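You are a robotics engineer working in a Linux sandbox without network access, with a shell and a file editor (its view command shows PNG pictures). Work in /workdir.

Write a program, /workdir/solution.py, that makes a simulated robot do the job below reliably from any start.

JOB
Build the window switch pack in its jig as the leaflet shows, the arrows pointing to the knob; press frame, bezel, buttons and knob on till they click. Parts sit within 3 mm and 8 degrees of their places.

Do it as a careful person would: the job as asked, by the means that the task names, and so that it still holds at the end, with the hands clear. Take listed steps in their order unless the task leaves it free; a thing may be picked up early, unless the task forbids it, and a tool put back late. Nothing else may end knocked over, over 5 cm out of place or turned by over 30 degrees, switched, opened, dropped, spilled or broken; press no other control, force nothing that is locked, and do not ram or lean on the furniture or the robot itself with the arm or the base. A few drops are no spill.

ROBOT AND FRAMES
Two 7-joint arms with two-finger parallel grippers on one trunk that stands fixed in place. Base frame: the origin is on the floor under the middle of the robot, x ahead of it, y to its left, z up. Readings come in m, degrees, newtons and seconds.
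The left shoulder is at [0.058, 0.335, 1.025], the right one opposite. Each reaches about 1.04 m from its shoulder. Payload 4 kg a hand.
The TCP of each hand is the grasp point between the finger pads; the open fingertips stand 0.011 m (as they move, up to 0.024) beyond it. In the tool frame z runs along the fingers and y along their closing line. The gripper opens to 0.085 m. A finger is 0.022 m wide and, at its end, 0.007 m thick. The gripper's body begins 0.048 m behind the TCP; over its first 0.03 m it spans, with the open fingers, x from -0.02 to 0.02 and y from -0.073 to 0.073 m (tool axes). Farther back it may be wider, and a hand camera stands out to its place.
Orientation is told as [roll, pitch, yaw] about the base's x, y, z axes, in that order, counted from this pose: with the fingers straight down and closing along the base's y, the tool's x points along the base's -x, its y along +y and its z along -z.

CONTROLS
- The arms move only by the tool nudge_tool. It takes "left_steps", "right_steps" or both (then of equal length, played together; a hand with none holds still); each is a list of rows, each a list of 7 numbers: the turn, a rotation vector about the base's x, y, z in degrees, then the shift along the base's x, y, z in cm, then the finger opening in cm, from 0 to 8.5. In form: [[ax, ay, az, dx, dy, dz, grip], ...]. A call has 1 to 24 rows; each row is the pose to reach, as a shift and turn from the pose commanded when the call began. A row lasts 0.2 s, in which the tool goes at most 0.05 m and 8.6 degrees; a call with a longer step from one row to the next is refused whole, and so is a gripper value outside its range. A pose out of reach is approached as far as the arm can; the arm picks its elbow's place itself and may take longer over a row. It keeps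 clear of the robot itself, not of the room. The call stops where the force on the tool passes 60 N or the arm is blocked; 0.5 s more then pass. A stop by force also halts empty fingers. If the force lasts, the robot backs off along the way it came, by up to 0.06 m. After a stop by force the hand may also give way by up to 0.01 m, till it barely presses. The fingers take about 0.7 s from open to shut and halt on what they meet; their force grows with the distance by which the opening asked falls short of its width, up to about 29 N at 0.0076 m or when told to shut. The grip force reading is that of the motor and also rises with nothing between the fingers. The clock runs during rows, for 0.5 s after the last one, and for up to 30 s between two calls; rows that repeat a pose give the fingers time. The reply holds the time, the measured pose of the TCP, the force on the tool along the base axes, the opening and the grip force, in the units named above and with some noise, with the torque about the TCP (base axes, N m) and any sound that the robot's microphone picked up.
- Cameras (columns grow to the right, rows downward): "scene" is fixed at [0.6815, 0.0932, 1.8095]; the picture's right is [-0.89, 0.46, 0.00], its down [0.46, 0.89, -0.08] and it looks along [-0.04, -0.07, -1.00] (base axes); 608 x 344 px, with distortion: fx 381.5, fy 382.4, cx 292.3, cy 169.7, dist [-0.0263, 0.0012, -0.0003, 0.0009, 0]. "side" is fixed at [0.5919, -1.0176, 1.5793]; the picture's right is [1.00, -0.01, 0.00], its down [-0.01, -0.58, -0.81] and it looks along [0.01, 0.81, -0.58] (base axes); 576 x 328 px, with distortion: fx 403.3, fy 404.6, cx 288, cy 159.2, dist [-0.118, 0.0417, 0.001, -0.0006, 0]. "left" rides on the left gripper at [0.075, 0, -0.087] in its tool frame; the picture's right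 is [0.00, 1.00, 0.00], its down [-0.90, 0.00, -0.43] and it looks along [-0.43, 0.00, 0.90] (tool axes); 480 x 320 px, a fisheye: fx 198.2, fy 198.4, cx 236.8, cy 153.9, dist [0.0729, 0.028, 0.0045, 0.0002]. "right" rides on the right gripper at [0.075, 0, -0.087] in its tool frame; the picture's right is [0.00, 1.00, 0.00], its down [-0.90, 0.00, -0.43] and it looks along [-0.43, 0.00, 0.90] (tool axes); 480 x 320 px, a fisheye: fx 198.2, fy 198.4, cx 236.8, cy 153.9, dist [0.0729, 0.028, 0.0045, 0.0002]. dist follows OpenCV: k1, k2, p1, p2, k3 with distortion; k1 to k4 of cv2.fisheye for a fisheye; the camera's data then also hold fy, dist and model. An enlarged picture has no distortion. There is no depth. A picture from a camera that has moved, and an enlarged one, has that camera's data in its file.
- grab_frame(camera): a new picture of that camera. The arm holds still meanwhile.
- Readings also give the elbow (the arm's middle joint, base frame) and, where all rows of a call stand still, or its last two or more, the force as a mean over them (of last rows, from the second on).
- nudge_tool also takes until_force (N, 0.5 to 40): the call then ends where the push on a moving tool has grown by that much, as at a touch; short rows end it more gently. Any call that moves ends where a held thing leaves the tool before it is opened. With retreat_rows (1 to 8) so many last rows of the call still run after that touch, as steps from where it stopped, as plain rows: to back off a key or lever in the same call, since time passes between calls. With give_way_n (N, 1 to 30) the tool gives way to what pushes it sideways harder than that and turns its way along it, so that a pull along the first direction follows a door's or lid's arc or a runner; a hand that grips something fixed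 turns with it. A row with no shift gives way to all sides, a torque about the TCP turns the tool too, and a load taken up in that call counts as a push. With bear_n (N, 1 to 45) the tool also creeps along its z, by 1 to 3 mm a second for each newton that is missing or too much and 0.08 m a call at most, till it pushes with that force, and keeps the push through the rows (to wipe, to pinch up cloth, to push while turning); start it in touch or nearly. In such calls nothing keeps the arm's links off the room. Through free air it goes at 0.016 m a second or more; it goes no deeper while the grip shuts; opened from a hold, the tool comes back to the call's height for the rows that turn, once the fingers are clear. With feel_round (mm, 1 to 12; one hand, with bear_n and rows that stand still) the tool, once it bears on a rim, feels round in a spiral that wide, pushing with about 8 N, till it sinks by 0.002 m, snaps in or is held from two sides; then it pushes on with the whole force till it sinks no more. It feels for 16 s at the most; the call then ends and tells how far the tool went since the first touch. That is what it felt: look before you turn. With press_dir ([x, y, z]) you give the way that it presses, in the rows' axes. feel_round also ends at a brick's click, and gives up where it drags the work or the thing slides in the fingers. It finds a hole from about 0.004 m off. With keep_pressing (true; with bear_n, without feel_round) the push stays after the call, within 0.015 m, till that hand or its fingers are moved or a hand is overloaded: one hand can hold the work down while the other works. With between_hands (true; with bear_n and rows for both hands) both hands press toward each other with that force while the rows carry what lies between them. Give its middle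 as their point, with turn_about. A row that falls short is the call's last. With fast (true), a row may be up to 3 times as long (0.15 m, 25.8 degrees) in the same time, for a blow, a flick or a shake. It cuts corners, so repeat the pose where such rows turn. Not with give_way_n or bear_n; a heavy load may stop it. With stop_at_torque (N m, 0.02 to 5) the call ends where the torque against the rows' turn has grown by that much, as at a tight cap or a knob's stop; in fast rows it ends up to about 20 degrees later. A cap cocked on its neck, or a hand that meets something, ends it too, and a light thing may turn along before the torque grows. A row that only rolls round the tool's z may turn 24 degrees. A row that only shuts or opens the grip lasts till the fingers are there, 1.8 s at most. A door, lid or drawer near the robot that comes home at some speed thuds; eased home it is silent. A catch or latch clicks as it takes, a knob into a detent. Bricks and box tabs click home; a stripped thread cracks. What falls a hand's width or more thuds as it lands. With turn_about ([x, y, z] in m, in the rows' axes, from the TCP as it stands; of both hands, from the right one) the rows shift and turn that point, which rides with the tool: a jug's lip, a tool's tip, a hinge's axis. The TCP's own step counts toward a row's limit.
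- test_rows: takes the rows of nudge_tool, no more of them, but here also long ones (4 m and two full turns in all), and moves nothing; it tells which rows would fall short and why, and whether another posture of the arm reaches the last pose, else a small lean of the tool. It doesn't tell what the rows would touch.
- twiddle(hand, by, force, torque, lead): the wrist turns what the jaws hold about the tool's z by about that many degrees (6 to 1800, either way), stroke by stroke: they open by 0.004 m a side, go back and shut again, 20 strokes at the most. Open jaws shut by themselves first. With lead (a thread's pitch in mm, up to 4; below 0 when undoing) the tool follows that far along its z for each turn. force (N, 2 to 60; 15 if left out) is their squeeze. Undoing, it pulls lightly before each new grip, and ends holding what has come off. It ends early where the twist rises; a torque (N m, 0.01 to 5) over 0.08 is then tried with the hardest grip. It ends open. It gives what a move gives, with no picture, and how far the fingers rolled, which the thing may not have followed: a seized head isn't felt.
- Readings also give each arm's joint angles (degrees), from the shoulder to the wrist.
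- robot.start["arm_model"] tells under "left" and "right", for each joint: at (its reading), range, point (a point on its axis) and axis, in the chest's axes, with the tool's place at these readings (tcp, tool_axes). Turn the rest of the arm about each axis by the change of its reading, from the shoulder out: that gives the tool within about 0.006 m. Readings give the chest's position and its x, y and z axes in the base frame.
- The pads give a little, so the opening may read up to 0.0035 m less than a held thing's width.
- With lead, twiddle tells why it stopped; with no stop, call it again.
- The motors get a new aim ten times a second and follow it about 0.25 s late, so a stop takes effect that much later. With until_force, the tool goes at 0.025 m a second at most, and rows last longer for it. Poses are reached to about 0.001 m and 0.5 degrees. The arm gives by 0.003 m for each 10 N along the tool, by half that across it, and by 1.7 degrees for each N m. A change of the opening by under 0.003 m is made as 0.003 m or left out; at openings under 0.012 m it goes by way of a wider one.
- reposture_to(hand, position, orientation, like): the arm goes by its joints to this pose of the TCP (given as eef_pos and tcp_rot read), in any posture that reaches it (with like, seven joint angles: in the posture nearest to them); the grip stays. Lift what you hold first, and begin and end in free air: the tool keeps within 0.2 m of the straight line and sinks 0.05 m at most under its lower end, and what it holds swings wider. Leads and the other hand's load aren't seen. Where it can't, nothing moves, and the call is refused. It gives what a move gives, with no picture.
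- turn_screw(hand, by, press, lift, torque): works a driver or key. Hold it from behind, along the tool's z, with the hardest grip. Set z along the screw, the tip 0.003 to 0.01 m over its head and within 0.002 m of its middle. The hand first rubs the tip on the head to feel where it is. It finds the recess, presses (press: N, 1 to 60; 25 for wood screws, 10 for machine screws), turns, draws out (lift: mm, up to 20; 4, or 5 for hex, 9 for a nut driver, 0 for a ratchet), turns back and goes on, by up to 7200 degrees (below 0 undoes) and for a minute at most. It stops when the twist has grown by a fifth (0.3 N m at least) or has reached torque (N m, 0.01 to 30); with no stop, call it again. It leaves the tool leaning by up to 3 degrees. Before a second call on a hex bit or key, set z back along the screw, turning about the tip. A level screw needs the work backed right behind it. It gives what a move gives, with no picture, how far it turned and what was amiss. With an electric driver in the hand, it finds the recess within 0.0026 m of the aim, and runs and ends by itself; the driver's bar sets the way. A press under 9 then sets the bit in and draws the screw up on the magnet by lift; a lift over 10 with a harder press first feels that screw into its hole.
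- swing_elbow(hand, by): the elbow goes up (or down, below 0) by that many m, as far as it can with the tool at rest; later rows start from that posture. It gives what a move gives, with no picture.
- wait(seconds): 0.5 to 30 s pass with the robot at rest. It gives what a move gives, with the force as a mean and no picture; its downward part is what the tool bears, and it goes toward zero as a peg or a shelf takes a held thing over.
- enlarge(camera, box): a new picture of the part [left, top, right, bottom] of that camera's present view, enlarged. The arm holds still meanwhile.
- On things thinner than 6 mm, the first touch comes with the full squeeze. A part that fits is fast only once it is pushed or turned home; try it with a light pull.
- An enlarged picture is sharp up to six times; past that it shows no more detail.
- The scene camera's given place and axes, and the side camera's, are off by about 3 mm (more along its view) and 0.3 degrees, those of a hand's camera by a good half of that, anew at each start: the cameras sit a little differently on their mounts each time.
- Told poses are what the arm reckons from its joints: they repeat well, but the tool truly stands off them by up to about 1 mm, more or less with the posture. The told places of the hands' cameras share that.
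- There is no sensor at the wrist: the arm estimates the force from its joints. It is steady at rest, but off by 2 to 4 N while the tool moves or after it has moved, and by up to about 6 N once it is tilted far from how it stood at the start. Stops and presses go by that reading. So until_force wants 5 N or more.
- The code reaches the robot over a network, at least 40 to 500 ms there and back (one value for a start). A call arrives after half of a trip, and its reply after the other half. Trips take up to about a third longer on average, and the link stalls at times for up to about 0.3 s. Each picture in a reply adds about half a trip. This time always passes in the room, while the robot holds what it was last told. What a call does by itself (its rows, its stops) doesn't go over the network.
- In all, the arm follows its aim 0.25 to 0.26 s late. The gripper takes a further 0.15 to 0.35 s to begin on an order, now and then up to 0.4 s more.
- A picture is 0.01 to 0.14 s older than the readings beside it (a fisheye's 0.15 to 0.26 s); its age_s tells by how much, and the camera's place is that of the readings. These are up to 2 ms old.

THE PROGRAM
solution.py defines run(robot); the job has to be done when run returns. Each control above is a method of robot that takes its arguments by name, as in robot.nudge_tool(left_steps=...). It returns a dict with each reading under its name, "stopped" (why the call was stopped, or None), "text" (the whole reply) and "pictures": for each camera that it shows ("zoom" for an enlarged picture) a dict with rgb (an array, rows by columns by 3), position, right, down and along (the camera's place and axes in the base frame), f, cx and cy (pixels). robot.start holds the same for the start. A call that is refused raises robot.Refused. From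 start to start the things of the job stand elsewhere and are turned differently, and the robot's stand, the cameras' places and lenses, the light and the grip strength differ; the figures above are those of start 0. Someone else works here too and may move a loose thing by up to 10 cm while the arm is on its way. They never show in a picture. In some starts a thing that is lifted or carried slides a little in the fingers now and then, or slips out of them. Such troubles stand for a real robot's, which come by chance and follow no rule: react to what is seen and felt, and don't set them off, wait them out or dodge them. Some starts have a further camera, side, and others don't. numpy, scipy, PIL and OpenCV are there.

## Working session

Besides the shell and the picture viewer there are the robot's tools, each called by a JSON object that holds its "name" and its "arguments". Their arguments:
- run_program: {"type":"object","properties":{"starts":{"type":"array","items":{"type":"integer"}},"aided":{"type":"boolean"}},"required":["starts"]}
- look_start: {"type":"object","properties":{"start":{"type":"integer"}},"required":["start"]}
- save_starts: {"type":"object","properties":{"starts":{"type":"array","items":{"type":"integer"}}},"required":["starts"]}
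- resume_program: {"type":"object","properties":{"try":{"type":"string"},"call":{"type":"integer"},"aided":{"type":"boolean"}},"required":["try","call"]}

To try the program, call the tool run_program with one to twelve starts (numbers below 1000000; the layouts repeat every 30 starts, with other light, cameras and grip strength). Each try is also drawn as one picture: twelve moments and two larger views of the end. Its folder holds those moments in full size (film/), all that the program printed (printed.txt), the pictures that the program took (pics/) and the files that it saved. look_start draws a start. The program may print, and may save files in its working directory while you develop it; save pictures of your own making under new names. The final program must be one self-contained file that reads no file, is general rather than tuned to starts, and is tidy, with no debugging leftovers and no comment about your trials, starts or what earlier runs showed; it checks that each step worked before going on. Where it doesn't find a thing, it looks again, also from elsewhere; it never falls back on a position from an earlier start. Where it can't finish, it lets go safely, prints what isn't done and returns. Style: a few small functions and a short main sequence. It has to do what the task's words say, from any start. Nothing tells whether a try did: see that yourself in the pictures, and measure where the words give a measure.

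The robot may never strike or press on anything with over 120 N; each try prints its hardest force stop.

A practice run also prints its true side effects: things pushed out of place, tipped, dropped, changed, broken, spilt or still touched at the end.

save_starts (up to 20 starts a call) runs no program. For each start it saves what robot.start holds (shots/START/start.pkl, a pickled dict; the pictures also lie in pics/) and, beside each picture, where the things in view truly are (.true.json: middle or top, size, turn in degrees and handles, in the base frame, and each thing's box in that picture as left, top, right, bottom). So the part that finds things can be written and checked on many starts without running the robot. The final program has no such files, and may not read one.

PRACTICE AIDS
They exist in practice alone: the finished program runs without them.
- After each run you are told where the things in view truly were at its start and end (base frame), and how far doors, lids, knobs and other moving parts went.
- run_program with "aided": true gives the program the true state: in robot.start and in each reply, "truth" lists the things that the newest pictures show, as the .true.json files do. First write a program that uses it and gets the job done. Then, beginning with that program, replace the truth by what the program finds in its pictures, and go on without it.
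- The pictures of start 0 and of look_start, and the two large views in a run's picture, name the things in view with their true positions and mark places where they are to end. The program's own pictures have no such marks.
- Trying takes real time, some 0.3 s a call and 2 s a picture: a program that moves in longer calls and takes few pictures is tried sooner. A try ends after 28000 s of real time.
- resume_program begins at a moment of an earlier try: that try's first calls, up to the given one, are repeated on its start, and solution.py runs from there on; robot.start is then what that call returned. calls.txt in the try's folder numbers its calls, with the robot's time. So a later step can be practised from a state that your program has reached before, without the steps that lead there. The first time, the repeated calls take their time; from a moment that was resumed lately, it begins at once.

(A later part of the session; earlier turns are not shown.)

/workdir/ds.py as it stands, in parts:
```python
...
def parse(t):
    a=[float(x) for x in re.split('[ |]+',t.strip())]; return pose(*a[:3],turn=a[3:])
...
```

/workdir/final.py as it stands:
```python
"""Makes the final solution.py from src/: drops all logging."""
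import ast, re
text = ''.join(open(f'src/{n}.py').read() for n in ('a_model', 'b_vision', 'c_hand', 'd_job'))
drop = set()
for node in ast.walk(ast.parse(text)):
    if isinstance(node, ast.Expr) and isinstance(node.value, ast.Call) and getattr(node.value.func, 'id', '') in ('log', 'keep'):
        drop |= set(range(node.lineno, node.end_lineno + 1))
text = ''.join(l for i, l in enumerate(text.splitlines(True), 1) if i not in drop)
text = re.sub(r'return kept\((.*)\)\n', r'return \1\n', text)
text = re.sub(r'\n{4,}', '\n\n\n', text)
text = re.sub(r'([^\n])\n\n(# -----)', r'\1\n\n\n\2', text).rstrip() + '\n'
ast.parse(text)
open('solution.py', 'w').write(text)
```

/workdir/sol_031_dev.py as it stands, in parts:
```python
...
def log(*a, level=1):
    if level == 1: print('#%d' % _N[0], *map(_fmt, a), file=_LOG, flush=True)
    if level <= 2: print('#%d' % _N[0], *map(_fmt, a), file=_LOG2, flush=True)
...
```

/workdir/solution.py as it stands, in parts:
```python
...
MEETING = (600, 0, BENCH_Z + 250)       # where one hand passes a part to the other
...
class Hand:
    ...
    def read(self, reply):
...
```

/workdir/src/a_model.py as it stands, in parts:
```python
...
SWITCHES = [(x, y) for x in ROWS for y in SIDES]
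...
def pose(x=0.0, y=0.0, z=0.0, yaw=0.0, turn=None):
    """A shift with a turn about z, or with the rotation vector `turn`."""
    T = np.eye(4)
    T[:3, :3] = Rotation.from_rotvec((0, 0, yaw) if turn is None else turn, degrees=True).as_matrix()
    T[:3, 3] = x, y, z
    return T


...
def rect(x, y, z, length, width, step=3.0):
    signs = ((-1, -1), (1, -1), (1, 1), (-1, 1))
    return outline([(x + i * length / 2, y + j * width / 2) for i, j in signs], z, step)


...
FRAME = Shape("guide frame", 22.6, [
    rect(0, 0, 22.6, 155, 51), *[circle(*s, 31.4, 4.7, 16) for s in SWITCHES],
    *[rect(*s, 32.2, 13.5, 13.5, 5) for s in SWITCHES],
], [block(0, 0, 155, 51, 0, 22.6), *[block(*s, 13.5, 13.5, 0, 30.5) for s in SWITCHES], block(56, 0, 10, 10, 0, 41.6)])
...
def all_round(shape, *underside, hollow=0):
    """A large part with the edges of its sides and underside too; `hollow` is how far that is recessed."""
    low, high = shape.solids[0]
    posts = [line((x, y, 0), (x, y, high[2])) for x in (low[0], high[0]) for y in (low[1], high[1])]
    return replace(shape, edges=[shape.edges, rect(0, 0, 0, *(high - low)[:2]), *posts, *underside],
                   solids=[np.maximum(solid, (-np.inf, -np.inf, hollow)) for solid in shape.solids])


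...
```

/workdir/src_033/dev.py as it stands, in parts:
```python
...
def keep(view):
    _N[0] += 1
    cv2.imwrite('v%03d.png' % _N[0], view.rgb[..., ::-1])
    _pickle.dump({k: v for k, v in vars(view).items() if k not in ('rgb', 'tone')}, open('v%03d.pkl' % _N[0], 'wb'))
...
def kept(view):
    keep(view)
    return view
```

```bash
cd /workdir && sed -n 520,960p solution.py
```

```text
MEETING = (600, 0, BENCH_Z + 250)       # where one hand passes a part to the other


class Trouble(Exception):
    """A step did not go as planned."""


class Lost(Exception):
    """The job can't be finished."""


def leaning(heading, lean):
    """The tool pointing down and `lean` toward `heading`, with its camera on the upper side."""
    return pose(yaw=heading - 180) @ pose(turn=(0, lean, 0)) @ DOWN


def lean_of(tool):
    return np.degrees(np.arctan2(tool[2, 0], -tool[2, 2]))


def fingertip(width):
    """How far the fingertips stand beyond the TCP at this opening."""
    return np.interp(width, (0, 22, 45, 60, 85), (24.3, 24.2, 22.0, 19.0, 11.0))


def tips_at(x, y, z, heading, lean, width):
    """The tool's pose that puts the fingertips' rear edge at this point."""
    return pose(x, y, z) @ leaning(heading, lean) @ pose(11, 0, -fingertip(width))


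def gripper_blocks(width):
    """Pads, links and body of the gripper, in the tool's frame."""
    tip, half = fingertip(width), width / 2
    blocks = [block(0, 0, 76, 80, -130, -56)]
    for side in (-1, 1):
        blocks += [block(0, side * (half + 3.5), 22, 7, tip - 20, tip),
                   block(0, side * (half + 6), 22, 12, tip - 38, tip - 20),
                   block(0, side * (0.35 * half + 35), 40, 70 - 0.7 * half, -75, tip - 40)]
    return blocks


def room(tool, opening, blocks, floor):
    """The least distance from the gripper and its camera to these blocks and the floor."""
    share = np.stack(np.meshgrid(*3 * [np.linspace(0, 1, 5)]), -1).reshape(-1, 3)
    parts = [*gripper_blocks(opening), block(75, 0, 44, 44, -115, -75)]
    points = apply(tool, np.vstack([low + share * (high - low) for low, high in parts]))
    gaps = [points[:, 2].min() - floor]
    for T, (low, high) in blocks:
        if apart(T, tool) < 220:
            local = apply(inv(T), points)
            outside = np.maximum(local - high, low - (0, 0, 20) - local)
            gaps.append(np.linalg.norm(np.maximum(outside, 0), axis=1).min())
    return min(gaps)


class Hand:
    def __init__(self, robot, side):
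        self.robot, self.side, self.sign = robot, side, 1 if side == "left" else -1
        self.shoulder = 1000 * (np.array(robot.start["chest position"]) + robot.start["arm_model"][side]["point"][1])
        self.clicked = False
        self.read(robot.start)
        self.told = self.at             # the pose last commanded, from which the rows count
        self.opening = min(85.0, self.width)
        self.fisheye = robot.start["pictures"][side]
        self.camera = inv(self.at) @ View(self.fisheye).camera
        self.load = None                # the held part's pose in the tool's frame
        self.tried = []                 # the poses in which it has reached for parts
        self.mount = np.eye(4)          # where the camera truly sits, from where it is said to
        self.gains = None               # the camera's colour balance
        self.home = pose(450, 450 * self.sign, BENCH_Z + 260) @ leaning(0, 25)

    def read(self, reply):
        self.reply = reply
        self.at = pose(*1000 * np.array(reply[f"{self.side}_eef_pos"]),
                       turn=Rotation.from_euler("xyz", reply[f"{self.side}_tcp_rot"], degrees=True)
                       .as_rotvec(degrees=True)) @ DOWN
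        self.width = 1000 * reply[f"{self.side}_gripper_width"]
        self.force = np.array(reply[f"{self.side}_ft_force"])
        self.clicked |= bool(re.search(r"heard:.*(snap|click)", reply.get("text", "")))

    def stretch(self, T):
        return np.linalg.norm(apply(T, (0, 0, -WRIST)) - self.shoulder)

    def reaches(self, *poses):
        return all(340 < self.stretch(T) < ARM_REACH and self.sign * T[1, 3] > -220 and abs(yaw_of(T)) < 135
                   and -36 < lean_of(T) < 76 and abs(T[2, 1]) < 0.6 for T in poses)

    def strain(self, T):
        """How awkward a pose is: leaning far, slanting, turned far round, or over on the other hand's side."""
        return (abs(lean_of(T) - 25) / 8 + 20 * abs(T[2, 1]) + max(0, abs(yaw_of(T)) - 90) / 10
                - self.sign * T[1, 3] / 100)

    def play(self, rows, **options):
        rows = [[*map(float, row), self.opening / 10] for row in rows]
        self.read(self.robot.nudge_tool(**{f"{self.side}_steps": rows}, **options))

    def move(self, goal, pace=30, **options):
        """Goes straight to a pose, `pace` mm a row at the most; gives why it stopped short, if it did."""
        shift, turn = goal[:3, 3] - self.told[:3, 3], turn_of(goal @ inv(self.told))
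        count = int(max(np.linalg.norm(shift) / pace, np.linalg.norm(turn) / 6)) + 1
        if count > 24:
            return self.move(between(self.told, goal, 0.5), pace, **options) or self.move(goal, pace, **options)
        width = self.width
        self.play([np.r_[turn, shift / 10] * k / count for k in range(1, count + 1)], **options)
        if self.reply["stopped"]:
            got = (self.at[:3, 3] - self.told[:3, 3]) @ shift / max(shift @ shift, 1e-6)
            self.told = between(self.told, goal, got)
        else:
            self.told = goal
        if "left the tool" in (self.reply["stopped"] or ""):
            if self.width < width - 2.5:        # else it may still hang between the fingers
                self.load = None
            raise Trouble(f"a part slipped from the {self.side} hand's grip")
        return self.reply["stopped"]

    def arrives(self, goal, pace=30):
        """Moves through free air, where the readings help to keep track of the commanded pose."""
        width = self.width
        if self.move(goal, pace):
            raise Trouble(f"the {self.side} hand was stopped on its way")
        if self.load is not None and self.width < width - 2.5:
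            raise Trouble(f"a part slid in the {self.side} hand")
        there = np.linalg.norm((goal - self.at)[:3, 3]) < 5 and angle(goal, self.at) < 3
        self.told = between(goal, self.at, 0.2 if there else 1)
        return there

    def go(self, goal, pace=30):
        if not self.arrives(goal, pace):
            raise Trouble(f"the {self.side} hand falls short")

    def jaws(self, opening):
        self.opening = float(np.clip(opening, 0, 85))
        self.play(np.zeros((3, 6)))

    def reposture(self, goal):
        """Goes to a pose by the joints, in a posture that leaves the wrist free to turn both ways."""
        angles = Rotation.from_matrix((goal @ DOWN)[:3, :3]).as_euler("xyz", degrees=True)
        self.read(self.robot.reposture_to(hand=self.side, position=(goal[:3, 3] / 1000).tolist(),
                                          orientation=angles.tolist(), like=[0, 30, 0, 110, 0, 20, 0]))
        self.told = self.at

    def travel(self, goal):
        """Rises to a safe height, crosses over and sinks to the goal."""
        if apart(goal, self.at) > 45 or angle(goal, self.at) > 20:
            if self.told[2, 3] < SAFE_Z - 3:
                self.go(at_least(self.told, SAFE_Z))
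            if abs(yaw_of(goal) - yaw_of(self.at)) > 150:      # the wrist can't go round the back
                self.arrives(pose(*(goal + self.at)[:2, 3] / 2, SAFE_Z) @ leaning(0, 25))
            if not self.arrives(at_least(goal, SAFE_Z)):
                self.arrives(at_least(self.told, SAFE_Z + 75))
                self.reposture(at_least(goal, SAFE_Z + 75))
            elif goal[2, 3] > SAFE_Z:
                return
        self.go(goal)

    def unwind(self):
        with suppress(self.robot.Refused):
            self.reposture(self.home)

    def park(self):
        """Takes the arm out of the scene camera's and the other arm's way."""
        if apart(self.at, self.home) > 10:
            self.travel(self.home)
        if np.abs(self.reply[f"{self.side}_joint angles"])[[2, 4, 6]].max() > 90:
            self.unwind()

    def look(self, T, length, width, height=0.0):
        """An enlarged picture of an oblong that lies round pose T, once the arm has come to rest."""
        self.read(self.robot.wait(seconds=0.8))
        camera = self.at @ self.camera
        now = dict(self.fisheye, position=camera[:3, 3] / 1000, right=camera[:3, 0], down=camera[:3, 1],
                   along=camera[:3, 2])
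        pixels = lens(now, apply(T, rect(0, 0, height, length, width, max(length, width) / 6)[:, :3]))
        size = np.array(self.fisheye["rgb"].shape[1::-1])
        low = np.clip(pixels.min(0), (0.1, 0) * size, 0.85 * size)
        high = np.clip(pixels.max(0), low + 20, (0.9, 1) * size)
        picture = self.robot.enlarge(camera=self.side, box=[int(n) for n in (*low, *high)])["pictures"]["zoom"]
        if self.gains is None:
            self.gains = balance(picture["rgb"])
        return View(picture, self.mount, self.gains, [(self.at, b) for b in gripper_blocks(self.width)])

    def face(self, point, heading, lean, distance):
        """Brings the camera to face a point from this distance, leaning otherwise if need be; tells if it could."""
        for other in sorted(range(10, 61, 5), key=lambda other: abs(other - lean - 1)):
            T = leaning(heading, other)
            goal = pose(*(point - apply(T @ self.camera, (0, 0, distance)))) @ T
            if self.reaches(goal):
                with suppress(self.robot.Refused):
                    self.travel(goal)
                    return True
        return False


# ---------------------------------------------------------------- the leaflet, and how each part is held

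@dataclass(eq=False)
class Step:
    shape: Shape
    seat: np.ndarray    # the part's place in the jig's frame
    entry: float        # height over its seat at which it begins to engage
    engaged: float      # height over its seat from which it can be let go
    clicks: bool = False


def seat(x, y, z):
    """From the shell's underside, which lies a little off the jig's middle, to the jig's frame."""
    return pose(x - 5, y, z + 10)


STEPS = [
    Step(SHELL, seat(0, 0, 0), 7, 3),
    Step(BOARD, seat(1, 0, 16), 12, 7.5),
    Step(KEYPAD, seat(-20, 0, 18), 10, 7),
    Step(FRAME, seat(0, 0, 10.5), 20, 4.5, True),
    *[Step(PUSHER, seat(x, y, 24.4), 18.5, 10) for x, y in SWITCHES],
    Step(BEZEL, seat(0, 0, 29.5), 23, 4.5, True),
    *[Step(shape, seat(x, y, 34), 17, 4.5, True) for shape, (x, y) in zip([GREEN, RED] + 4 * [ARROW], SWITCHES)],
    Step(KNOB, seat(56, 0, 42), 10.5, 5, True),
]


@dataclass(eq=False)
class Grip:
    tool: np.ndarray    # the tool's pose in the part's frame
    width: float
    opening: float
    fits: bool          # whether the part goes into the pack in this grip


def grips(headings, width, low, spare=10, fits=True, x=0, back=4):
    """Grips from above, with the fingertips `low` over the part's underside."""
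    return [Grip(pose(x, 0, low, heading) @ tips_at(-back, 0, 0, 0, lean, width), width, width + spare, fits)
            for heading in headings for lean in (10, 17, 25, 32, 40, 48)]


def stances(shape):
    """The poses in which a small part rests on one of its sides, each with its extent."""
    for turn in Rotation.create_group("O").as_rotvec(degrees=True):
        extent = abs(pose(turn=turn)[:3, :3]) @ np.ptp(BODIES[shape].hull, axis=0)
        yield pose(z=extent[2] / 2, turn=turn) @ pose(z=-shape.top / 2), extent


def fallen_grips(shape):
    """Grips for a small part on any of its sides; in the one that leans most it can be tipped onto the next."""
    found = []
    for stance, (length, width, height) in stances(shape):
        low = max(1.5, height - 15)
        holds = [(x, low, lean) for x, lean in ((-3, 25), (-2, 32), (-1, 40), (-11, 5), (-19, 5), (-3, 5))]
        if abs(stance[1, 2]) < 0.5:
            holds.append((length / 2 - 12.5, 1.5, 60))
        found += [Grip(inv(stance) @ tips_at(x, 0, z, 0, lean, width), width, width + 8, False)
                  for x, z, lean in holds]
    return found


def rolled_grips(shape):
    """Grips near either end of a large part that lies upside down or on a long side."""
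    length, width, height = np.ptp(shape.solids[0], axis=0)
    sides = [(pose(z=min(10, height + 2), turn=(180, 0, 0)), width)]
    sides += [(pose(0, y * (width / 2 - 12), height / 2, turn=(-90 * y, 0, 0)), height) for y in (-1, 1)]
    return [replace(grip, tool=side @ grip.tool) for side, across in sides
            for grip in grips([0, 180], across, 0, 16, False, back=min(55, length / 2))]


CAP_GRIPS = grips([90], 22, 11, 7) + grips([-90], 22, 11, 7, False) + grips([0, 180], 19, 11, 7, False)
GRIPS = {
    SHELL: grips([90, -90], 9.6, 6, x=-1) + grips([0, 180], 46, 8),
    BOARD: grips([0, 180], 43, -4) + grips([90, -90], 17.6, 4, 7, x=44.2),
    KEYPAD: grips([0, 180], 40, -4),
    FRAME: grips([0, 180], 51, 10) + grips([90, -90], 13.5, 24, x=-20, back=13),
    BEZEL: grips([0, 180], 56, 2) + grips([90, -90], 14, 2, fits=False, x=-1),
    PUSHER: grips([90], 9, 17.5, 9) + fallen_grips(PUSHER),
    KNOB: grips([90], 21.5, 6) + fallen_grips(KNOB),
    **dict.fromkeys([GREEN, RED, ARROW], CAP_GRIPS + fallen_grips(ARROW)),
}


@dataclass(eq=False)
class Part:
    shape: Shape
    at: np.ndarray


@dataclass
class Way:
    """How a hand takes a part."""
    hand: Hand
    part: Part
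    grip: Grip
    at: np.ndarray      # the part's pose, or one in which it looks the same
    cost: float
    giver: "Way" = None     # how the other hand takes it up first, to pass it over in the air at `at`


def rolled(shape, T):
    return not shape.small and not upright(T)


def alike(shape, T):
    """All the poses in which a thing looks as it does at T."""
    ends = [T, T @ pose(z=shape.top, turn=(180, 0, 0))] if shape is PUSHER else [T]
    return [end @ pose(yaw=yaw) for end in ends for yaw in range(0, 360, shape.repeat or (30 if upright(end) else 180))]


# ---------------------------------------------------------------- the bench

def picture_of(hand, shape, T, margin=30):
    return hand.look(T, 2 * shape.size + margin, min(2 * shape.size, 60) + margin, shape.top)


def overview(robot):
    """A sharp picture of the whole work area from the scene camera."""
    picture = robot.grab_frame(camera="scene")["pictures"]["scene"]
    x0, x1, y0, y1 = WORK_AREA
    pixels = lens(picture, np.stack(np.meshgrid(range(x0, x1, 10), range(y0, y1, 10), [BENCH_Z]), -1))
    whole = np.array(picture["rgb"].shape[1::-1])
    size, low = whole / 4, pixels.min(0)
    corners = [np.clip(low - 4 + k * (size - 8), 0, whole - size)
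               for k in np.unique((pixels - low) // (size - 8), axis=0)]
    return stitch([robot.enlarge(camera="scene", box=[int(n) for n in (*c, *(c + size))])["pictures"]["zoom"]
                   for c in corners])


def search(view, shape, height, count, **options):
    """The best poses of a shape anywhere in the work area, with their support."""
    x0, x1, y0, y1 = WORK_AREA
    about = pose((x0 + x1) / 2, (y0 + y1) / 2, height)
    return find(view, shape, about, ((x1 - x0) / 2, (y1 - y0) / 2), count=8 + 5 * count, **options)


def calibrate(hand, jig):
    """Finds how the hand's camera sits on its mount, from several views of the jig; gives the jig's pose."""
    views = []
    for heading, lean in ((0, 25), (-80, 30), (-35, 50), (0, 10), (35, 45)):
        if hand.face(apply(jig, (0, 0, JIG.top)), heading * hand.sign, lean, 220):
            view = picture_of(hand, JIG, jig, 40)
            for T, _ in find(view, JIG, jig, 25, 6, (3, 3, 3, 0.1, 0.1, 3), 2)[:1]:
                jig = jig if views else T
                views.append(view)
    if len(views) < 3:
        raise Trouble(f"the {hand.side} camera doesn't find the jig")

    def arrange(numbers):
        for view in views:
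            view.camera = view.told @ pose(*numbers[:3], turn=numbers[3:6])
        return [(view, JIG, jig @ pose(*numbers[6:])) for view in views]

    numbers = adjust(arrange, (2, 2, 2, 0.25, 0.25, 0.25, 4, 4, 4, 1), (12, 8, 5, 3, 2, 1.5))
    hand.mount = pose(*numbers[:3], turn=numbers[3:6])
    return jig @ pose(*numbers[6:])


class Bench:
    """What is known of the jig, the pack in it and the loose parts."""

    def __init__(self, robot):
        self.robot = robot
        self.hands = [Hand(robot, side) for side in ("right", "left")]
        self.hand = self.hands[0]       # the one at work
        self.done, self.loose = [], []
        self.last_seen = {}             # for each shape, where a part of it was last known to lie
        self.jig = self.view = self.reference = None
        self.held = None                # the part in the hand
        self.floor, self.mount = BENCH_Z, np.eye(4)

    def use(self, hand):
        if hand is not self.hand:
            self.hand.park()
        self.hand = hand
        return hand

    def look_down(self):
        self.hand.park()
        picture = overview(self.robot)
        self.view = View(picture, self.mount, balance(picture["rgb"]))
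        if not self.loose or not any(map(self.missing, GRIPS)):
            self.reference = self.view
        return self.view

    def lookouts(self):
        """Views of the bench: from the scene camera, then piece by piece from the hands."""
        yield self.look_down()
        for y, x in product((-130, -380, 130, 380), (600, 820)):
            hand = self.use(self.hands[y > 0])
            hand.opening = 85
            if hand.face(np.array([x, y, self.floor]), 0, 30, 330):
                yield hand.look(pose(x, y, self.floor), 300, 300)

    def find_jig(self):
        """Finds the jig, and by it the true places of the cameras."""
        for view in self.lookouts():
            for rough, _ in search(view, JIG, BENCH_Z, 1, freedom=(3, 3, 3, 0.02, 0.02, 5), least=0.6)[:1]:
                with suppress(Trouble):
                    self.jig = between(*[calibrate(self.use(hand), rough) for hand in self.hands], 0.5)
                    self.floor = self.jig[2, 3]
                    if view is self.view:
                        self.mount = inv(view.told) @ self.jig @ inv(rough) @ view.camera
                    return
        raise Lost("the jig is not to be seen")

    def survey(self):
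        """Finds the parts where they are laid out."""
        self.look_down()
        for shape in [RACK, *GRIPS]:
            count = max(1, self.missing(shape))
            found = search(self.view, shape, self.floor + shape.rest, count, least=0.6)
            self.loose += [Part(shape, T) for T, _ in found if not self.taken(T)][:count]

    def forget(self, part):
        self.loose.remove(part)
        self.last_seen[part.shape] = part.at

    def parts(self, shape):
        return [part for part in self.loose if part.shape is shape]

    def missing(self, shape):
        needed = sum(step.shape is shape for step in STEPS if step not in self.done)
        return max(0, needed - len(self.parts(shape)))

    def things(self):
        return [Part(JIG, self.jig), *[Part(step.shape, self.jig @ step.seat) for step in self.done], *self.loose]

    def taken(self, T):
        """Whether this place lies within the jig or a part already found."""
        return any(covers(thing, T) for thing in self.things() if thing.shape is not RACK)

    def pack(self):
        """The jig with the parts fitted so far, as one shape."""
        things = [(JIG, pose())] + [(step.shape, step.seat) for step in self.done]
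        return Shape("pack", 30, [shape.edges + (*T[:3, 3], 0, 0, 0) for shape, T in things],
                     [solid + T[:3, 3] for shape, T in things for solid in shape.solids])

    def blocks(self, without=None):
        return [b for thing in self.things() if thing is not without for b in placed(thing.shape, thing.at)]

    def gap(self, hand, part, grip, T):
        """The room that this hand has in this grip, if the part lies at T; none if it is out of reach."""
        tool = T @ grip.tool
        if not hand.reaches(tool, up(tool, 90)):
            return 0
        return room(tool, grip.opening, self.blocks(part), self.floor - 1)
```

```bash
cd /workdir && sed -n 960,1362p solution.py
```

```text
        return room(tool, grip.opening, self.blocks(part), self.floor - 1)

    def ways(self, part, at, fitting=False):
        """The ways in which a hand can get at a part in this pose, easiest first."""
        found = []
        options = rolled_grips(part.shape) if rolled(part.shape, at) else GRIPS[part.shape]
        for hand, T, grip in product(self.hands, alike(part.shape, at), options):
            for lift in (0, 2, 5) if grip.fits or not fitting else ():
                raised = replace(grip, tool=inv(T) @ up(T @ grip.tool, lift))
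                gap, tool = self.gap(hand, part, raised, T), T @ raised.tool
                if gap > 1.5:
                    tries = sum(apart(tool, old) < 4 and angle(tool, old) < 5 for old in hand.tried)
                    twist = abs(yaw_of(inv(self.jig) @ T)) if upright(T) else 0
                    cost = hand.strain(tool) + twist / 20 - min(gap, 6) + 2 * lift + 6 * tries
                    found.append(Way(hand, part, raised, T, cost))
                    break
        return sorted(found, key=lambda way: way.cost)

    def relays(self, part, fitting=False):
        """The ways in which a hand can take over a rolled part from the other one, easiest first."""
        found = []
        for giver, grip in product(self.ways(part, part.at), GRIPS[part.shape]):
            hand, T = self.hands[giver.hand is self.hands[0]], meeting(giver, grip)
            blocks = [(T @ giver.grip.tool, b) for b in gripper_blocks(giver.grip.opening)]
            if (grip.fits or not fitting) and room(T @ grip.tool, grip.opening + 10, blocks, self.floor) > 5:
                found.append(Way(hand, part, grip, T, giver.cost + 3 * (T @ grip.tool)[2, 2], giver))
        return sorted(found, key=lambda way: way.cost)

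    def direct(self, part, at, step):
        """The ways that lead from this pose straight into the pack."""
        goal = self.jig @ step.seat
        return [way for way in (self.relays(part, True) if rolled(part.shape, at) else self.ways(part, at, True))
                if way.hand.reaches(goal @ way.grip.tool, up(goal @ way.grip.tool, 70))]

    def free_spots(self, part):
        """Bare places on the bench's mat that take this part with the fingers round it, nearest first."""
        half = np.array([22, 22]) if part.shape.small else part.shape.solids[0][1, :2]
        grid = np.stack(np.meshgrid(*[np.arange(-h - 20, h + 20, 3) for h in half], [0]), -1).reshape(-1, 3)
        grid = grid[np.all(abs(grid[:, :2]) < half + 8, 1) | (np.linalg.norm(grid, axis=1) < half[1] + 18)]
        pitch, turns = (20, [0]) if part.shape.small else (10, [0, -20, 20])
        spots = [pose(x, y, self.floor, yaw_of(self.jig) + turn)
                 for x, y, turn in product(range(560, 740, pitch), range(-240, 330, pitch), turns)]
        for T in sorted(spots, key=lambda T: apart(T, part.at)):
            if np.mean(self.view.colours(apply(T, grid)) == "blue") > 0.995:
                yield T


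def meeting(giver, grip):
    """The pose in which a part is passed over: the tools point at each other, rather down, their cameras ahead."""
    tools = giver.grip.tool, grip.tool
    across = Rotation.align_vectors([(0, -giver.hand.sign, 0)], [tools[0][:3, 2] - tools[1][:3, 2]])[0]
    poses = [pose(*MEETING, turn=(0, pitch, 0)) @ pose(turn=across.as_rotvec(degrees=True)) for pitch in range(0, 360, 20)]
    return min(poses, key=lambda T: max((T @ tool)[2, 2] - (T @ tool)[0, 0] for tool in tools))


def covers(thing, T):
    return np.all(abs(apply(inv(thing.at), T[:3, 3])[:2]) < thing.shape.solids[0][1, :2])


# ---------------------------------------------------------------- parts that have strayed

def outlines(bench, view, shape):
    """Places where a view may show a missing large part, likeliest first."""
    found = [f for height in (0, 12, 24, 36) for f in search(view, shape, bench.floor + height, 1, least=0.35)[:2]]
    return [T for T, _ in sorted(found, key=lambda f: 0.5 * support(bench.reference, shape, f[0]) - f[1])]


def blots(bench, view, shape):
    """Places where a view shows a missing small part's colour; those that are new, lone and near come first."""
    grid = np.moveaxis(np.mgrid[480:890:1.5, -440:440:1.5, :1], 0, -1)[:, :, 0] + (0, 0, bench.floor + 10)
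    known = [b for thing in bench.things() if thing.shape.colour == shape.colour for b in placed(thing.shape, thing.at)]
    now, before = (picture.sample(picture.pixels(grid), picture.rgb) for picture in (view, bench.reference))
    seen, free = (view.sees(grid.reshape(-1, 3), blocks).reshape(grid.shape[:2]) for blocks in ((), known))
    masks = patches(now, shape.colour) & seen, patches(before, shape.colour), ~free
    blot, old, explained = (ndimage.uniform_filter(mask * 1.0, 5 if shape is PUSHER else 11) for mask in masks)
    clutter = ndimage.uniform_filter((colour_of(now) != "blue") * 1.0, 31)
    score = (blot > 0.55) * (3 + blot - 1.2 * clutter - 1.4 * old - 0.7 * explained)
    peaks = (score == ndimage.maximum_filter(score, 21)) & (score > 1.8)
    score -= np.linalg.norm(grid - bench.last_seen.get(shape, bench.jig)[:3, 3], axis=2).clip(100, 400) / 400
    return [pose(*p[:2], bench.floor) for p in grid[peaks][np.argsort(-score[peaks])]]


def examine(bench, shape, rough):
    """Looks from three sides for a part that lies near this place in any attitude; gives the support and the pose."""
    hand = bench.use(bench.hands[int(rough[1, 3] > 0)])
    hand.opening = 85
    rough = up(rough, bench.floor - rough[2, 3])
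    height = 40 if covers(Part(JIG, bench.jig), rough) else 10
    views = list(islice((hand.look(rough, 2 * shape.size + 70, 110, height) for heading in (-90, -20, 50, -55, 15)
                         if hand.face(apply(rough, (0, 0, height)), heading * hand.sign, 55, 250)), 3))
    hand.park()
    if len(views) < 2:
        return 0, None
    for view in views:
        view.blocks += [(T, solid) for T, solid in bench.blocks() if apart(T, rough) < 140]
    fits = attitudes(views, shape, rough[:3, 3])[:1] if shape.small else tilts(views, shape, rough)[:1]
    if not shape.small and shape in BODIES:
        fits += [(poses, share) for poses, share in rolls(views, shape, rough)[:1] if share > 0.8]
    fits.sort(key=lambda result: -result[1])
    return (fits[0][1], tidied(shape, agreed(views, shape, fits[0][0]), bench.floor)) if fits else (0, None)


def tidied(shape, T, floor):
    """The pose without the fit's small errors of tilt and height, and with a round part's y level."""
    T = max(alike(shape, T), key=lambda same: round(same[2, 2], 3))
    if not shape.repeat:
        T = T @ pose(yaw=np.degrees(np.arctan2(T[2, 1], T[2, 0])))
    rising = T[2, :3] * (abs(T[2, :3]) == abs(T[2, :3]).max())
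    tilt = np.cross(rising, T[2, :3])
    if np.linalg.norm(tilt) * shape.size < 1.5:
        T = nudged(T, (0, 0, 0, *np.degrees(tilt)), shape.top / 2)
    low = apply(T, BODIES[shape].hull if shape.small else [(0, 0, 0), (0, 0, shape.top)])[:, 2].min() - floor
    return up(T, -low) if low < 2.5 else T


def suspects(bench, shape):
    """The places that are worth a closer look for a missing part, as one view after another shows them."""
    checked = []
    for view in bench.lookouts():
        standing = [T for T, _ in search(view, shape, bench.floor + shape.rest, 6, least=0.7) if not bench.taken(T)]
        places = standing[:1] + (blots if shape.small else outlines)(bench, view, shape)
        fresh = (T for T in places if all(apart(T, other) > 15 for other in checked))
        for rough in islice(fresh, 6 if view is bench.view else 2):
            checked.append(rough)
            yield rough


def hunt(bench, shape):
    """Looks for a part that isn't where it was, and adds it to the loose parts."""
    best, at = 0, None
    for rough in suspects(bench, shape):
        best, at = max((best, at), examine(bench, shape, rough), key=lambda result: result[0])
        if best > 0.8:
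            break
    if best > 0.65:
        bench.loose.append(Part(shape, at))


def landings(bench, ways, spots, sides):
    """Pairs of a way and a pose in which it can set its part down on a spot, on one of these sides; easiest first."""
    for spot in spots:
        pairs = [(way, spot @ side) for way, side in product(ways, sides)]
        for way, T in sorted(pairs, key=lambda pair: pair[0].cost + pair[0].hand.strain(pair[1] @ pair[0].grip.tool)):
            if bench.gap(way.hand, way.part, way.grip, T) > 1.5:
                yield way, T


def stopovers(bench, part, step):
    """The landings that bring a part nearer to going into the pack, the most useful first."""
    shape, ways = part.shape, bench.ways(part, part.at)
    spots = list(islice(bench.free_spots(part), 10 if shape.small else 400))
    standing = [pose(yaw=yaw) for yaw in range(0, 360, 30 if shape.small else shape.repeat)]
    yield from ((way, T) for way, T in landings(bench, ways, spots, standing) if bench.direct(part, T, step))
    if not upright(part.at) or covers(Part(JIG, bench.jig), part.at):
        yield from landings(bench, ways, spots, standing)
    if shape.small:
        lying = [turn @ stance for turn in standing for stance, _ in stances(shape) if stance[0, 2] > 0.5]
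        for way, T in islice(landings(bench, ways, spots, lying), 60):
            if any(landings(bench, bench.ways(part, T), spots[:3], standing)):
                yield way, T
        yield from landings(bench, ways, spots, [turn @ pose(z=shape.top, turn=(180, 0, 0)) for turn in standing])


def clearings(bench, part):
    """The landings that take one of the nearest small parts out of this part's way."""
    others = [other for other in bench.loose if other is not part and other.shape.small and upright(other.at)]
    for other in sorted(others, key=lambda other: apart(other.at, part.at)):
        if apart(other.at, part.at) < part.shape.size + 40:
            spots = islice((T for T in bench.free_spots(other) if apart(T, part.at) > part.shape.size + 70), 10)
            yield from landings(bench, bench.ways(other, other.at), spots, [pose(), pose(yaw=180)])


# ---------------------------------------------------------------- handling

def sight(bench, blocks=()):
    """The jig's pose as the working hand sees it from where it is."""
    pack = bench.pack()
    view = picture_of(bench.hand, pack, bench.jig, 10)
    view.blocks += blocks
    jig, share = fit(view, pack, bench.jig, (3, 3, 2, 0.05, 0.05, 1), (8, 6, 4, 3, 2, 1.5), 40)
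    if share < 0.5:
        raise Trouble("the pack doesn't look as it should")
    return jig


def locate(hand, shape, about, turn, freedom, least=0.6, reach=12):
    """The part's pose near `about` in a close picture, or None.

    The long parts look much the same one switch further on, so they are sought that far too.
    """
    view = picture_of(hand, shape, about, 40)
    found = find(view, shape, about, reach if shape.small else (50, 25), turn, freedom, 10, least)
    return min(alike(shape, found[0][0]), key=lambda T: angle(about, T)) if found else None


def clasp(hand, way):
    """Shuts the jaws; tells whether they stop at the part's width, which the soft keypad can't show."""
    soft = way.part.shape is KEYPAD
    hand.jaws(way.grip.width - (7 if soft else 9))
    return soft or abs(hand.width - way.grip.width) <= 2.5


def pick(bench, way):
    """Looks closely at the part and takes it up, unless it has moved; tells whether it did."""
    hand, part, grip, at = bench.use(way.hand), way.part, way.grip, way.at
    hand.opening = grip.opening
    hand.travel(up(at @ grip.tool, 40 if part.shape.small else 70))
    bench.forget(part)
    part.at = at
    if upright(at) and lean_of(at @ grip.tool) > 0:
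        at = part.at = locate(hand, part.shape, at, 180 if part.shape.small else 20, FLAT)
        if at is None:
            raise Trouble(f"the {part.shape.name} is no longer where it was")
        if apart(way.at, at) > 6 or angle(way.at, at) > 8:
            bench.loose.append(part)
            return False
    goal = at @ grip.tool
    hand.tried.append(goal)
    hand.go(up(goal, 24))
    hand.move(goal, 4, until_force=8)
    if hand.at[2, 3] > goal[2, 3] + 2.5:
        raise Trouble(f"the fingers don't get down beside the {part.shape.name}")
    if not clasp(hand, way):
        raise Trouble(f"the jaws don't hold the {part.shape.name}")
    hand.load, bench.held = inv(hand.at) @ at, part
    hand.go(up(hand.told, 25), 8)
    return True


def take_over(bench, way):
    """Passes the part from the working hand to the other one, which then holds it as if it had lain upright."""
    giver, taker, tool = bench.hand, way.hand, way.at @ way.grip.tool
    giver.travel(pose(*MEETING) @ pose(y=100 * giver.sign) @ leaning(0, 25))
    giver.go(way.at @ way.giver.grip.tool)
    with suppress(Trouble, bench.robot.Refused):
        taker.opening = way.grip.opening + (10 if way.grip.width > 40 else 0)
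        taker.go(tool @ pose(z=-70))
        if not taker.move(tool, 4, until_force=8) and clasp(taker, way):
            bench.hand, taker.load = taker, inv(way.grip.tool)
    leaver = giver if bench.hand is taker else taker
    leaver.jaws(leaver.width + 20)
    leaver.load = None
    leaver.go(leaver.told @ pose(z=-60), 10)
    leaver.park()
    if leaver is taker:
        raise Trouble(f"the {taker.side} hand doesn't get hold of the {way.part.shape.name}")


def check_load(hand, shape):
    """Measures how the part sits in the fingers now."""
    squeeze = hand.width / 40 if shape is KEYPAD else 1     # the keypad gives in the grip
    seen = replace(shape, edges=shape.edges * (1, squeeze, 1, 1, 1, 1), colour=None, repeat=shape.repeat and 360)
    about = hand.at @ hand.load
    at = locate(hand, seen, about, 6, (3, 3, 0.5, 0.3, 0.3, 3) if shape.small else LOOSE, 0.5, 6)
    if at is None or apart(at, about) > 8:
        raise Trouble(f"the {shape.name} doesn't sit in the hand as it should")
    hand.load = inv(hand.at) @ at


def let_go(hand, opening):
    hand.jaws(opening)
    hand.load = None
    hand.go(up(hand.told, 30), 10)


def insert(way, step, goal):
    """Carries the part over its seat, lowers it till it bears and lets it go; feels round the seat if need be."""
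    hand = way.hand
    for x, y, force in ((0, 0, 7), (0, 0, 12), (-1.3, 0, 10), (1.3, 0, 10), (0, -1.3, 10), (0, 1.3, 10)):
        aim = goal @ pose(x, y)
        hand.travel(up(aim, step.entry + 12) @ inv(hand.load))
        check_load(hand, step.shape)
        hand.go(up(aim, step.entry + 3) @ inv(hand.load))
        hand.move(up(aim, -12) @ inv(hand.load), 2, until_force=force)
        if (hand.at @ hand.load)[2, 3] < goal[2, 3] + step.engaged:
            return let_go(hand, way.grip.opening)
    raise Trouble(f"the {step.shape.name} doesn't go in")


def set_down(hand, tool):
    """Lowers the load toward this pose of the tool till it bears, and lets it go."""
    hand.travel(up(tool, 25))
    hand.move(up(tool, -4), 2, until_force=6)
    let_go(hand, hand.width + 10)


def shift(bench, part, step):
    """Moves a part that can't go straight into the pack to a free spot, or else a neighbour that is in the way."""
    bench.look_down()
    for way, landing in islice(chain(stopovers(bench, part, step), clearings(bench, part)), 1):
        if pick(bench, way):
            set_down(way.hand, landing @ way.grip.tool)
            tipped = not (upright(landing) and upright(way.at))
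            share, at = examine(bench, way.part.shape, landing) if tipped else (1, landing)
            if share > 0.65:
                bench.loose.append(Part(way.part.shape, at))
        return
    bench.forget(part)
    raise Trouble(f"there is no way to get at the {part.shape.name}")


def bring(bench, step):
    """Fetches the step's part and sets it on its seat."""
    for _ in range(6):
        if bench.missing(step.shape):
            hunt(bench, step.shape)
        parts = bench.parts(step.shape)
        parts = [part for part in parts if covers(Part(JIG, bench.jig), part.at)] or parts
        if not parts:
            raise Lost(f"the {step.shape.name} is not to be found")
        ways = [way for part in parts for way in bench.direct(part, part.at, step)]
        if not ways:
            shift(bench, parts[0], step)
            continue
        way = min(ways, key=lambda way: way.cost)
        bench.use(way.hand).opening = way.grip.opening
        way.hand.travel(up(bench.jig @ step.seat @ way.grip.tool, 70))
        goal = sight(bench, placed(step.shape, way.part.at)) @ step.seat
        if pick(bench, way.giver or way):
            if way.giver:
                take_over(bench, way)
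                way.part.at = goal
            return insert(way, step, goal)
    raise Trouble(f"the {step.shape.name} can't be fetched")


def seated(bench, step):
    """The part's pose if it sits on its seat, else None."""
    shape, about = step.shape, bench.jig @ step.seat
    bench.hand.face(apply(about, (0, -8, shape.top)), yaw_of(about) + 90, 25, 170 if shape.small else 200)
    goal = sight(bench, placed(shape, about)) @ step.seat
    at = locate(bench.hand, shape, goal, 6, (3, 3, 3, 0.1, 0.1, 3) if shape.small else LOOSE)
    if at is not None and apart(at, goal) < 2.2 and -3 < at[2, 3] - goal[2, 3] < 5 and angle(at, goal) < 5:
        return at
    return None


def press(hand, shape, at):
    """Presses on a part with the shut fingertips till it clicks."""
    touch = at @ tips_at(0, 0, shape.top, 90, 25, 0)
    hand.jaws(0)
    hand.travel(up(touch, 15))
    hand.go(up(touch, 3))
    idle, push = hand.force, np.zeros(3)
    while not hand.clicked and push[2] < 36 and hand.at[2, 3] > touch[2, 3] - 7:
        if hand.move(pose(*0.3 * push[:2], -5) @ hand.told, 2.5):
            break
        push = hand.force - idle
    hand.go(up(touch, 15), 8)
    if not hand.clicked:
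        raise Trouble(f"the {shape.name} doesn't click")


def back_off(bench):
    """Frees the hand after a mishap: what it still holds goes back to where it came from."""
    hand = bench.hand
    if hand.load is not None:
        set_down(hand, bench.held.at @ inv(hand.load))
        bench.loose.append(bench.held)
    elif hand.told[2, 3] < SAFE_Z:
        let_go(hand, hand.width + 8)


def install(bench, step):
    """Fits one part, starting over after any mishap."""
    for hand in bench.hands:
        hand.clicked = False
    for attempt in range(10):
        try:
            at = None
            if attempt:
                back_off(bench)
                at = seated(bench, step)
            if at is None:
                bring(bench, step)
                at = seated(bench, step)
            if at is None:
                raise Trouble(f"the {step.shape.name} doesn't sit in its place")
            if step.clicks and not any(hand.clicked for hand in bench.hands):
                press(bench.hand, step.shape, at)
            return bench.done.append(step)
        except (Trouble, bench.robot.Refused) as trouble:
            print(f"Mishap with the {step.shape.name}: {trouble}")
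    raise Lost(f"the {step.shape.name} could not be fitted")


def run(robot):
    bench = Bench(robot)
    try:
        for hand in bench.hands:
            hand.unwind()
            hand.park()
        bench.find_jig()
        bench.survey()
        for step in STEPS:
            install(bench, step)
    except (Lost, Trouble, robot.Refused) as reason:
        print(f"Not done: {', '.join(step.shape.name for step in STEPS if step not in bench.done)} ({reason})")
        for _ in range(2):
            with suppress(Trouble, robot.Refused):
                back_off(bench)
    with suppress(Trouble, robot.Refused):
        bench.hand.park()
```

```bash
cd /workdir && awk 'length>120{print FILENAME":"FNR": "length": "$0}' solution.py; python3 -m pyflakes solution.py 2>&1 | head; grep -n "def meeting" -A7 src/d_job.py; grep -n "FRAME: all_round" src/a_model.py; cat mont.py
```

```text
solution.py:179: 121:     FRAME: all_round(FRAME, rect(0, 0, 0, 150.6, 46.6), *[rect(*s, 20.1, 10.1, 10.1, 2) for s in SWITCHES], hollow=20.1),
solution.py:1011: 123:     poses = [pose(*MEETING, turn=(0, pitch, 0)) @ pose(turn=across.as_rotvec(degrees=True)) for pitch in range(0, 360, 20)]
python3.13: No module named pyflakes
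300:def meeting(giver, grip):
301-    """The pose in which a part is passed over: the tools point at each other, rather down, their cameras ahead."""
302-    tools = giver.grip.tool, grip.tool
303-    across = Rotation.align_vectors([(0, -giver.hand.sign, 0)], [tools[0][:3, 2] - tools[1][:3, 2]])[0]
304-    poses = [pose(*MEETING, turn=(0, pitch, 0)) @ pose(turn=across.as_rotvec(degrees=True)) for pitch in range(0, 360, 20)]
305-    return min(poses, key=lambda T: max((T @ tool)[2, 2] - (T @ tool)[0, 0] for tool in tools))
306-
307-
179:    FRAME: all_round(FRAME, rect(0, 0, 0, 150.6, 46.6), *[rect(*s, 20.1, 10.1, 10.1, 2) for s in SWITCHES], hollow=20.1),
import sys, glob, cv2, numpy as np
tiles=[]
for d in sorted(glob.glob(f'runs/{sys.argv[1]}_start*')):
    p=sorted(glob.glob(d+'/pics/*.png'))
    im=cv2.imread(p[-2]); h,w=im.shape[:2]
    s=min(400/w,230/h); im=cv2.resize(im,None,fx=s,fy=s,interpolation=cv2.INTER_AREA)
    t=np.zeros((250,400,3),np.uint8); t[20:20+im.shape[0],:im.shape[1]]=im
    cv2.putText(t,d.split('start')[1],(2,15),0,0.55,(0,255,255),1); tiles.append(t)
while len(tiles)%3: tiles.append(np.zeros_like(tiles[0]))
cv2.imwrite('my/mont.png',np.vstack([np.hstack(tiles[i:i+3]) for i in range(0,len(tiles),3)]))
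```

```bash
cd /workdir && python3 - <<'E'
import re
p='src/a_model.py'; s=open(p).read()
old="    FRAME: all_round(FRAME, rect(0, 0, 0, 150.6, 46.6), *[rect(*s, 20.1, 10.1, 10.1, 2) for s in SWITCHES], hollow=20.1),\n"
new="    FRAME: all_round(FRAME, rect(0, 0, 0, 150.6, 46.6), *[rect(*s, 20.1, 10.1, 10.1, 2) for s in SWITCHES],\n                     hollow=20.1),\n"
assert old in s; open(p,'w').write(s.replace(old,new))
p='src/d_job.py'; s=open(p).read()
old="""    across = Rotation.align_vectors([(0, -giver.hand.sign, 0)], [tools[0][:3, 2] - tools[1][:3, 2]])[0]
    poses = [pose(*MEETING, turn=(0, pitch, 0)) @ pose(turn=across.as_rotvec(degrees=True)) for pitch in range(0, 360, 20)]
"""
new="""    turn = Rotation.align_vectors([(0, -giver.hand.sign, 0)], [tools[0][:3, 2] - tools[1][:3, 2]])[0]
    across = pose(turn=turn.as_rotvec(degrees=True))
    poses = [pose(*MEETING, turn=(0, pitch, 0)) @ across for pitch in range(0, 360, 20)]
"""
assert old in s; open(p,'w').write(s.replace(old,new))
E
python3 final.py && awk 'length>120' solution.py; python3 - <<'E'
import ast,re
src=open('/workdir/solution.py').read()
t=ast.parse(src)
names=set()
for n in ast.walk(t):
    if isinstance(n,(ast.FunctionDef,ast.ClassDef)): names.add(n.name)
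    if isinstance(n,ast.Import):
        for a in n.names: names.add(a.asname or a.name)
    if isinstance(n,ast.ImportFrom):
        for a in n.names: names.add(a.asname or a.name)
for n in t.body:
    if isinstance(n,ast.Assign):
        for x in n.targets:
            if isinstance(x,ast.Name): names.add(x.id)
print([n for n in names if len(re.findall(r'\b'+n+r'\b',src))<2])
print([w for w in ('log(','keep(','kept(','open(','truth','start 0','trial') if w in src])
E
cp solution.py sol_final_039.py; rm -rf src_039; cp -r src src_039; grep -n "trial" solution.py
```

```text
['__post_init__', 'run']
['trial']
310:        def misfit(trial):
312:                                   for (view, _, T), e, t in zip(arrange(trial), edges, traces) if t])
```

```bash
cd /workdir && sed -i 's/def misfit(trial):/def misfit(guess):/; s/zip(arrange(trial), edges, traces)/zip(arrange(guess), edges, traces)/' src/b_vision.py && python3 final.py && grep -c "trial" solution.py; cp solution.py sol_final_039.py; rm -rf src_039; cp -r src src_039; python3 -c "import solution; print('ok')"
```

```text
0
ok
```

{"name": "run_program", "arguments": {"starts": [1069,501]}}

```text
start 1069: the program ran to its end; ended at 1133 s after 642 calls; force stops 0; side effects: none; picture: runs/039_start1069/film.png
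truly, at the start (base frame, m): black base shell middle [0.848, 0.194, 0.734], turned -83.0 degrees; green circuit board middle [0.739, 0.248, 0.74], turned -77.0 degrees; grey keypad middle [0.661, 0.231, 0.737], turned -77.0 degrees; yellow pusher middle [0.552, 0.325, 0.736], turned -85.0 degrees; yellow pusher middle [0.554, 0.295, 0.736], turned -85.0 degrees; yellow pusher middle [0.557, 0.265, 0.736], turned -85.0 degrees; yellow pusher middle [0.56, 0.235, 0.736], turned -85.0 degrees; yellow pusher middle [0.562, 0.205, 0.736], turned -85.0 degrees; yellow pusher middle [0.565, 0.175, 0.736], turned -85.0 degrees; white guide frame middle [0.693, -0.158, 0.741], turned -106.0 degrees; silver bezel middle [0.859, -0.106, 0.726], turned -79.0 degrees; red lock button middle [0.616, -0.131, 0.73], turned -70.0 degrees; green unlock button middle [0.542, -0.199, 0.73], turned -93.0 degrees; black window button middle [0.648, 0.101, 0.73], turned -68.0 degrees; black window button middle [0.558, 0.046, 0.73], turned -61.0 degrees; black window button middle [0.61, 0.015, 0.73], turned -123.0 degrees
truly, at the end (base frame, m): black base shell middle [0.715, 0.038, 0.744], turned -90.0 degrees; green circuit board middle [0.715, 0.045, 0.752], turned -90.0 degrees; grey keypad middle [0.715, 0.066, 0.751], turned -90.0 degrees; white guide frame middle [0.715, 0.045, 0.761], turned -90.0 degrees; silver bezel middle [0.715, 0.045, 0.766], turned -90.0 degrees; red lock button middle [0.704, 0.103, 0.774], turned -90.0 degrees; green unlock button middle [0.727, 0.103, 0.774], turned -90.0 degrees; black window button middle [0.704, 0.065, 0.774], turned -90.0 degrees; black window button middle [0.726, 0.027, 0.774], turned -90.0 degrees; black window button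 middle [0.703, 0.027, 0.774], turned -90.0 degrees; black window button middle [0.727, 0.065, 0.774], turned -89.0 degrees; round mirror knob middle [0.715, -0.011, 0.78], turned -77.0 degrees; red plug middle [0.555, -0.372, 0.726], turned 0.0 degrees; red test lead middle [0.578, -0.489, 0.722]; red plug middle [0.601, -0.372, 0.726], turned 0.0 degrees; pusher holder middle [0.558, 0.25, 0.726], turned -85.0 degrees
Mishap with the keypad: a part slipped from the left hand's grip
Mishap with the keypad: a part slipped from the left hand's grip

start 501: the program ran to its end; ended at 1204 s after 658 calls; force stops 0; side effects: none; picture: runs/039_start501/film.png
truly, at the start (base frame, m): black base shell middle [0.844, 0.253, 0.734], turned -87.0 degrees; green circuit board middle [0.748, 0.288, 0.74], turned -93.0 degrees; grey keypad middle [0.669, 0.293, 0.737], turned -93.0 degrees; yellow pusher middle [0.566, 0.337, 0.736], turned -76.0 degrees; yellow pusher middle [0.573, 0.308, 0.736], turned -76.0 degrees; yellow pusher middle [0.58, 0.278, 0.736], turned -76.0 degrees; yellow pusher middle [0.587, 0.249, 0.736], turned -76.0 degrees; yellow pusher middle [0.595, 0.22, 0.736], turned -76.0 degrees; yellow pusher middle [0.602, 0.191, 0.736], turned -76.0 degrees; white guide frame middle [0.684, -0.199, 0.741], turned -102.0 degrees; silver bezel middle [0.801, -0.15, 0.726], turned -100.0 degrees; red lock button middle [0.558, -0.048, 0.73], turned -82.0 degrees; green unlock button middle [0.549, -0.094, 0.73], turned -64.0 degrees; black window button middle [0.557, 0.078, 0.73], turned -75.0 degrees; black window button middle [0.6, 0.1, 0.73], turned -115.0 degrees; black window button middle [0.664, -0.002, 0.73], turned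 -113.0 degrees
truly, at the end (base frame, m): black base shell middle [0.715, 0.038, 0.744], turned -90.0 degrees; green circuit board middle [0.715, 0.045, 0.752], turned -90.0 degrees; grey keypad middle [0.715, 0.066, 0.751], turned -90.0 degrees; yellow pusher middle [0.727, 0.103, 0.767], turned -75.0 degrees; yellow pusher middle [0.704, 0.103, 0.767], turned -76.0 degrees; yellow pusher middle [0.727, 0.065, 0.767], turned -75.0 degrees; yellow pusher middle [0.704, 0.065, 0.767], turned -74.0 degrees; yellow pusher middle [0.727, 0.027, 0.767], turned -75.0 degrees; yellow pusher middle [0.704, 0.027, 0.767], turned -76.0 degrees; white guide frame middle [0.715, 0.045, 0.761], turned -90.0 degrees; silver bezel middle [0.715, 0.045, 0.766], turned -90.0 degrees; red lock button middle [0.704, 0.103, 0.774], turned -90.0 degrees; green unlock button middle [0.727, 0.103, 0.774], turned -90.0 degrees; black window button middle [0.727, 0.065, 0.774], turned -90.0 degrees; black window button middle [0.704, 0.065, 0.774], turned -90.0 degrees; black window button middle [0.704, 0.027, 0.774], turned -90.0 degrees
Mishap with the guide frame: the fingers don't get down beside the guide frame
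```

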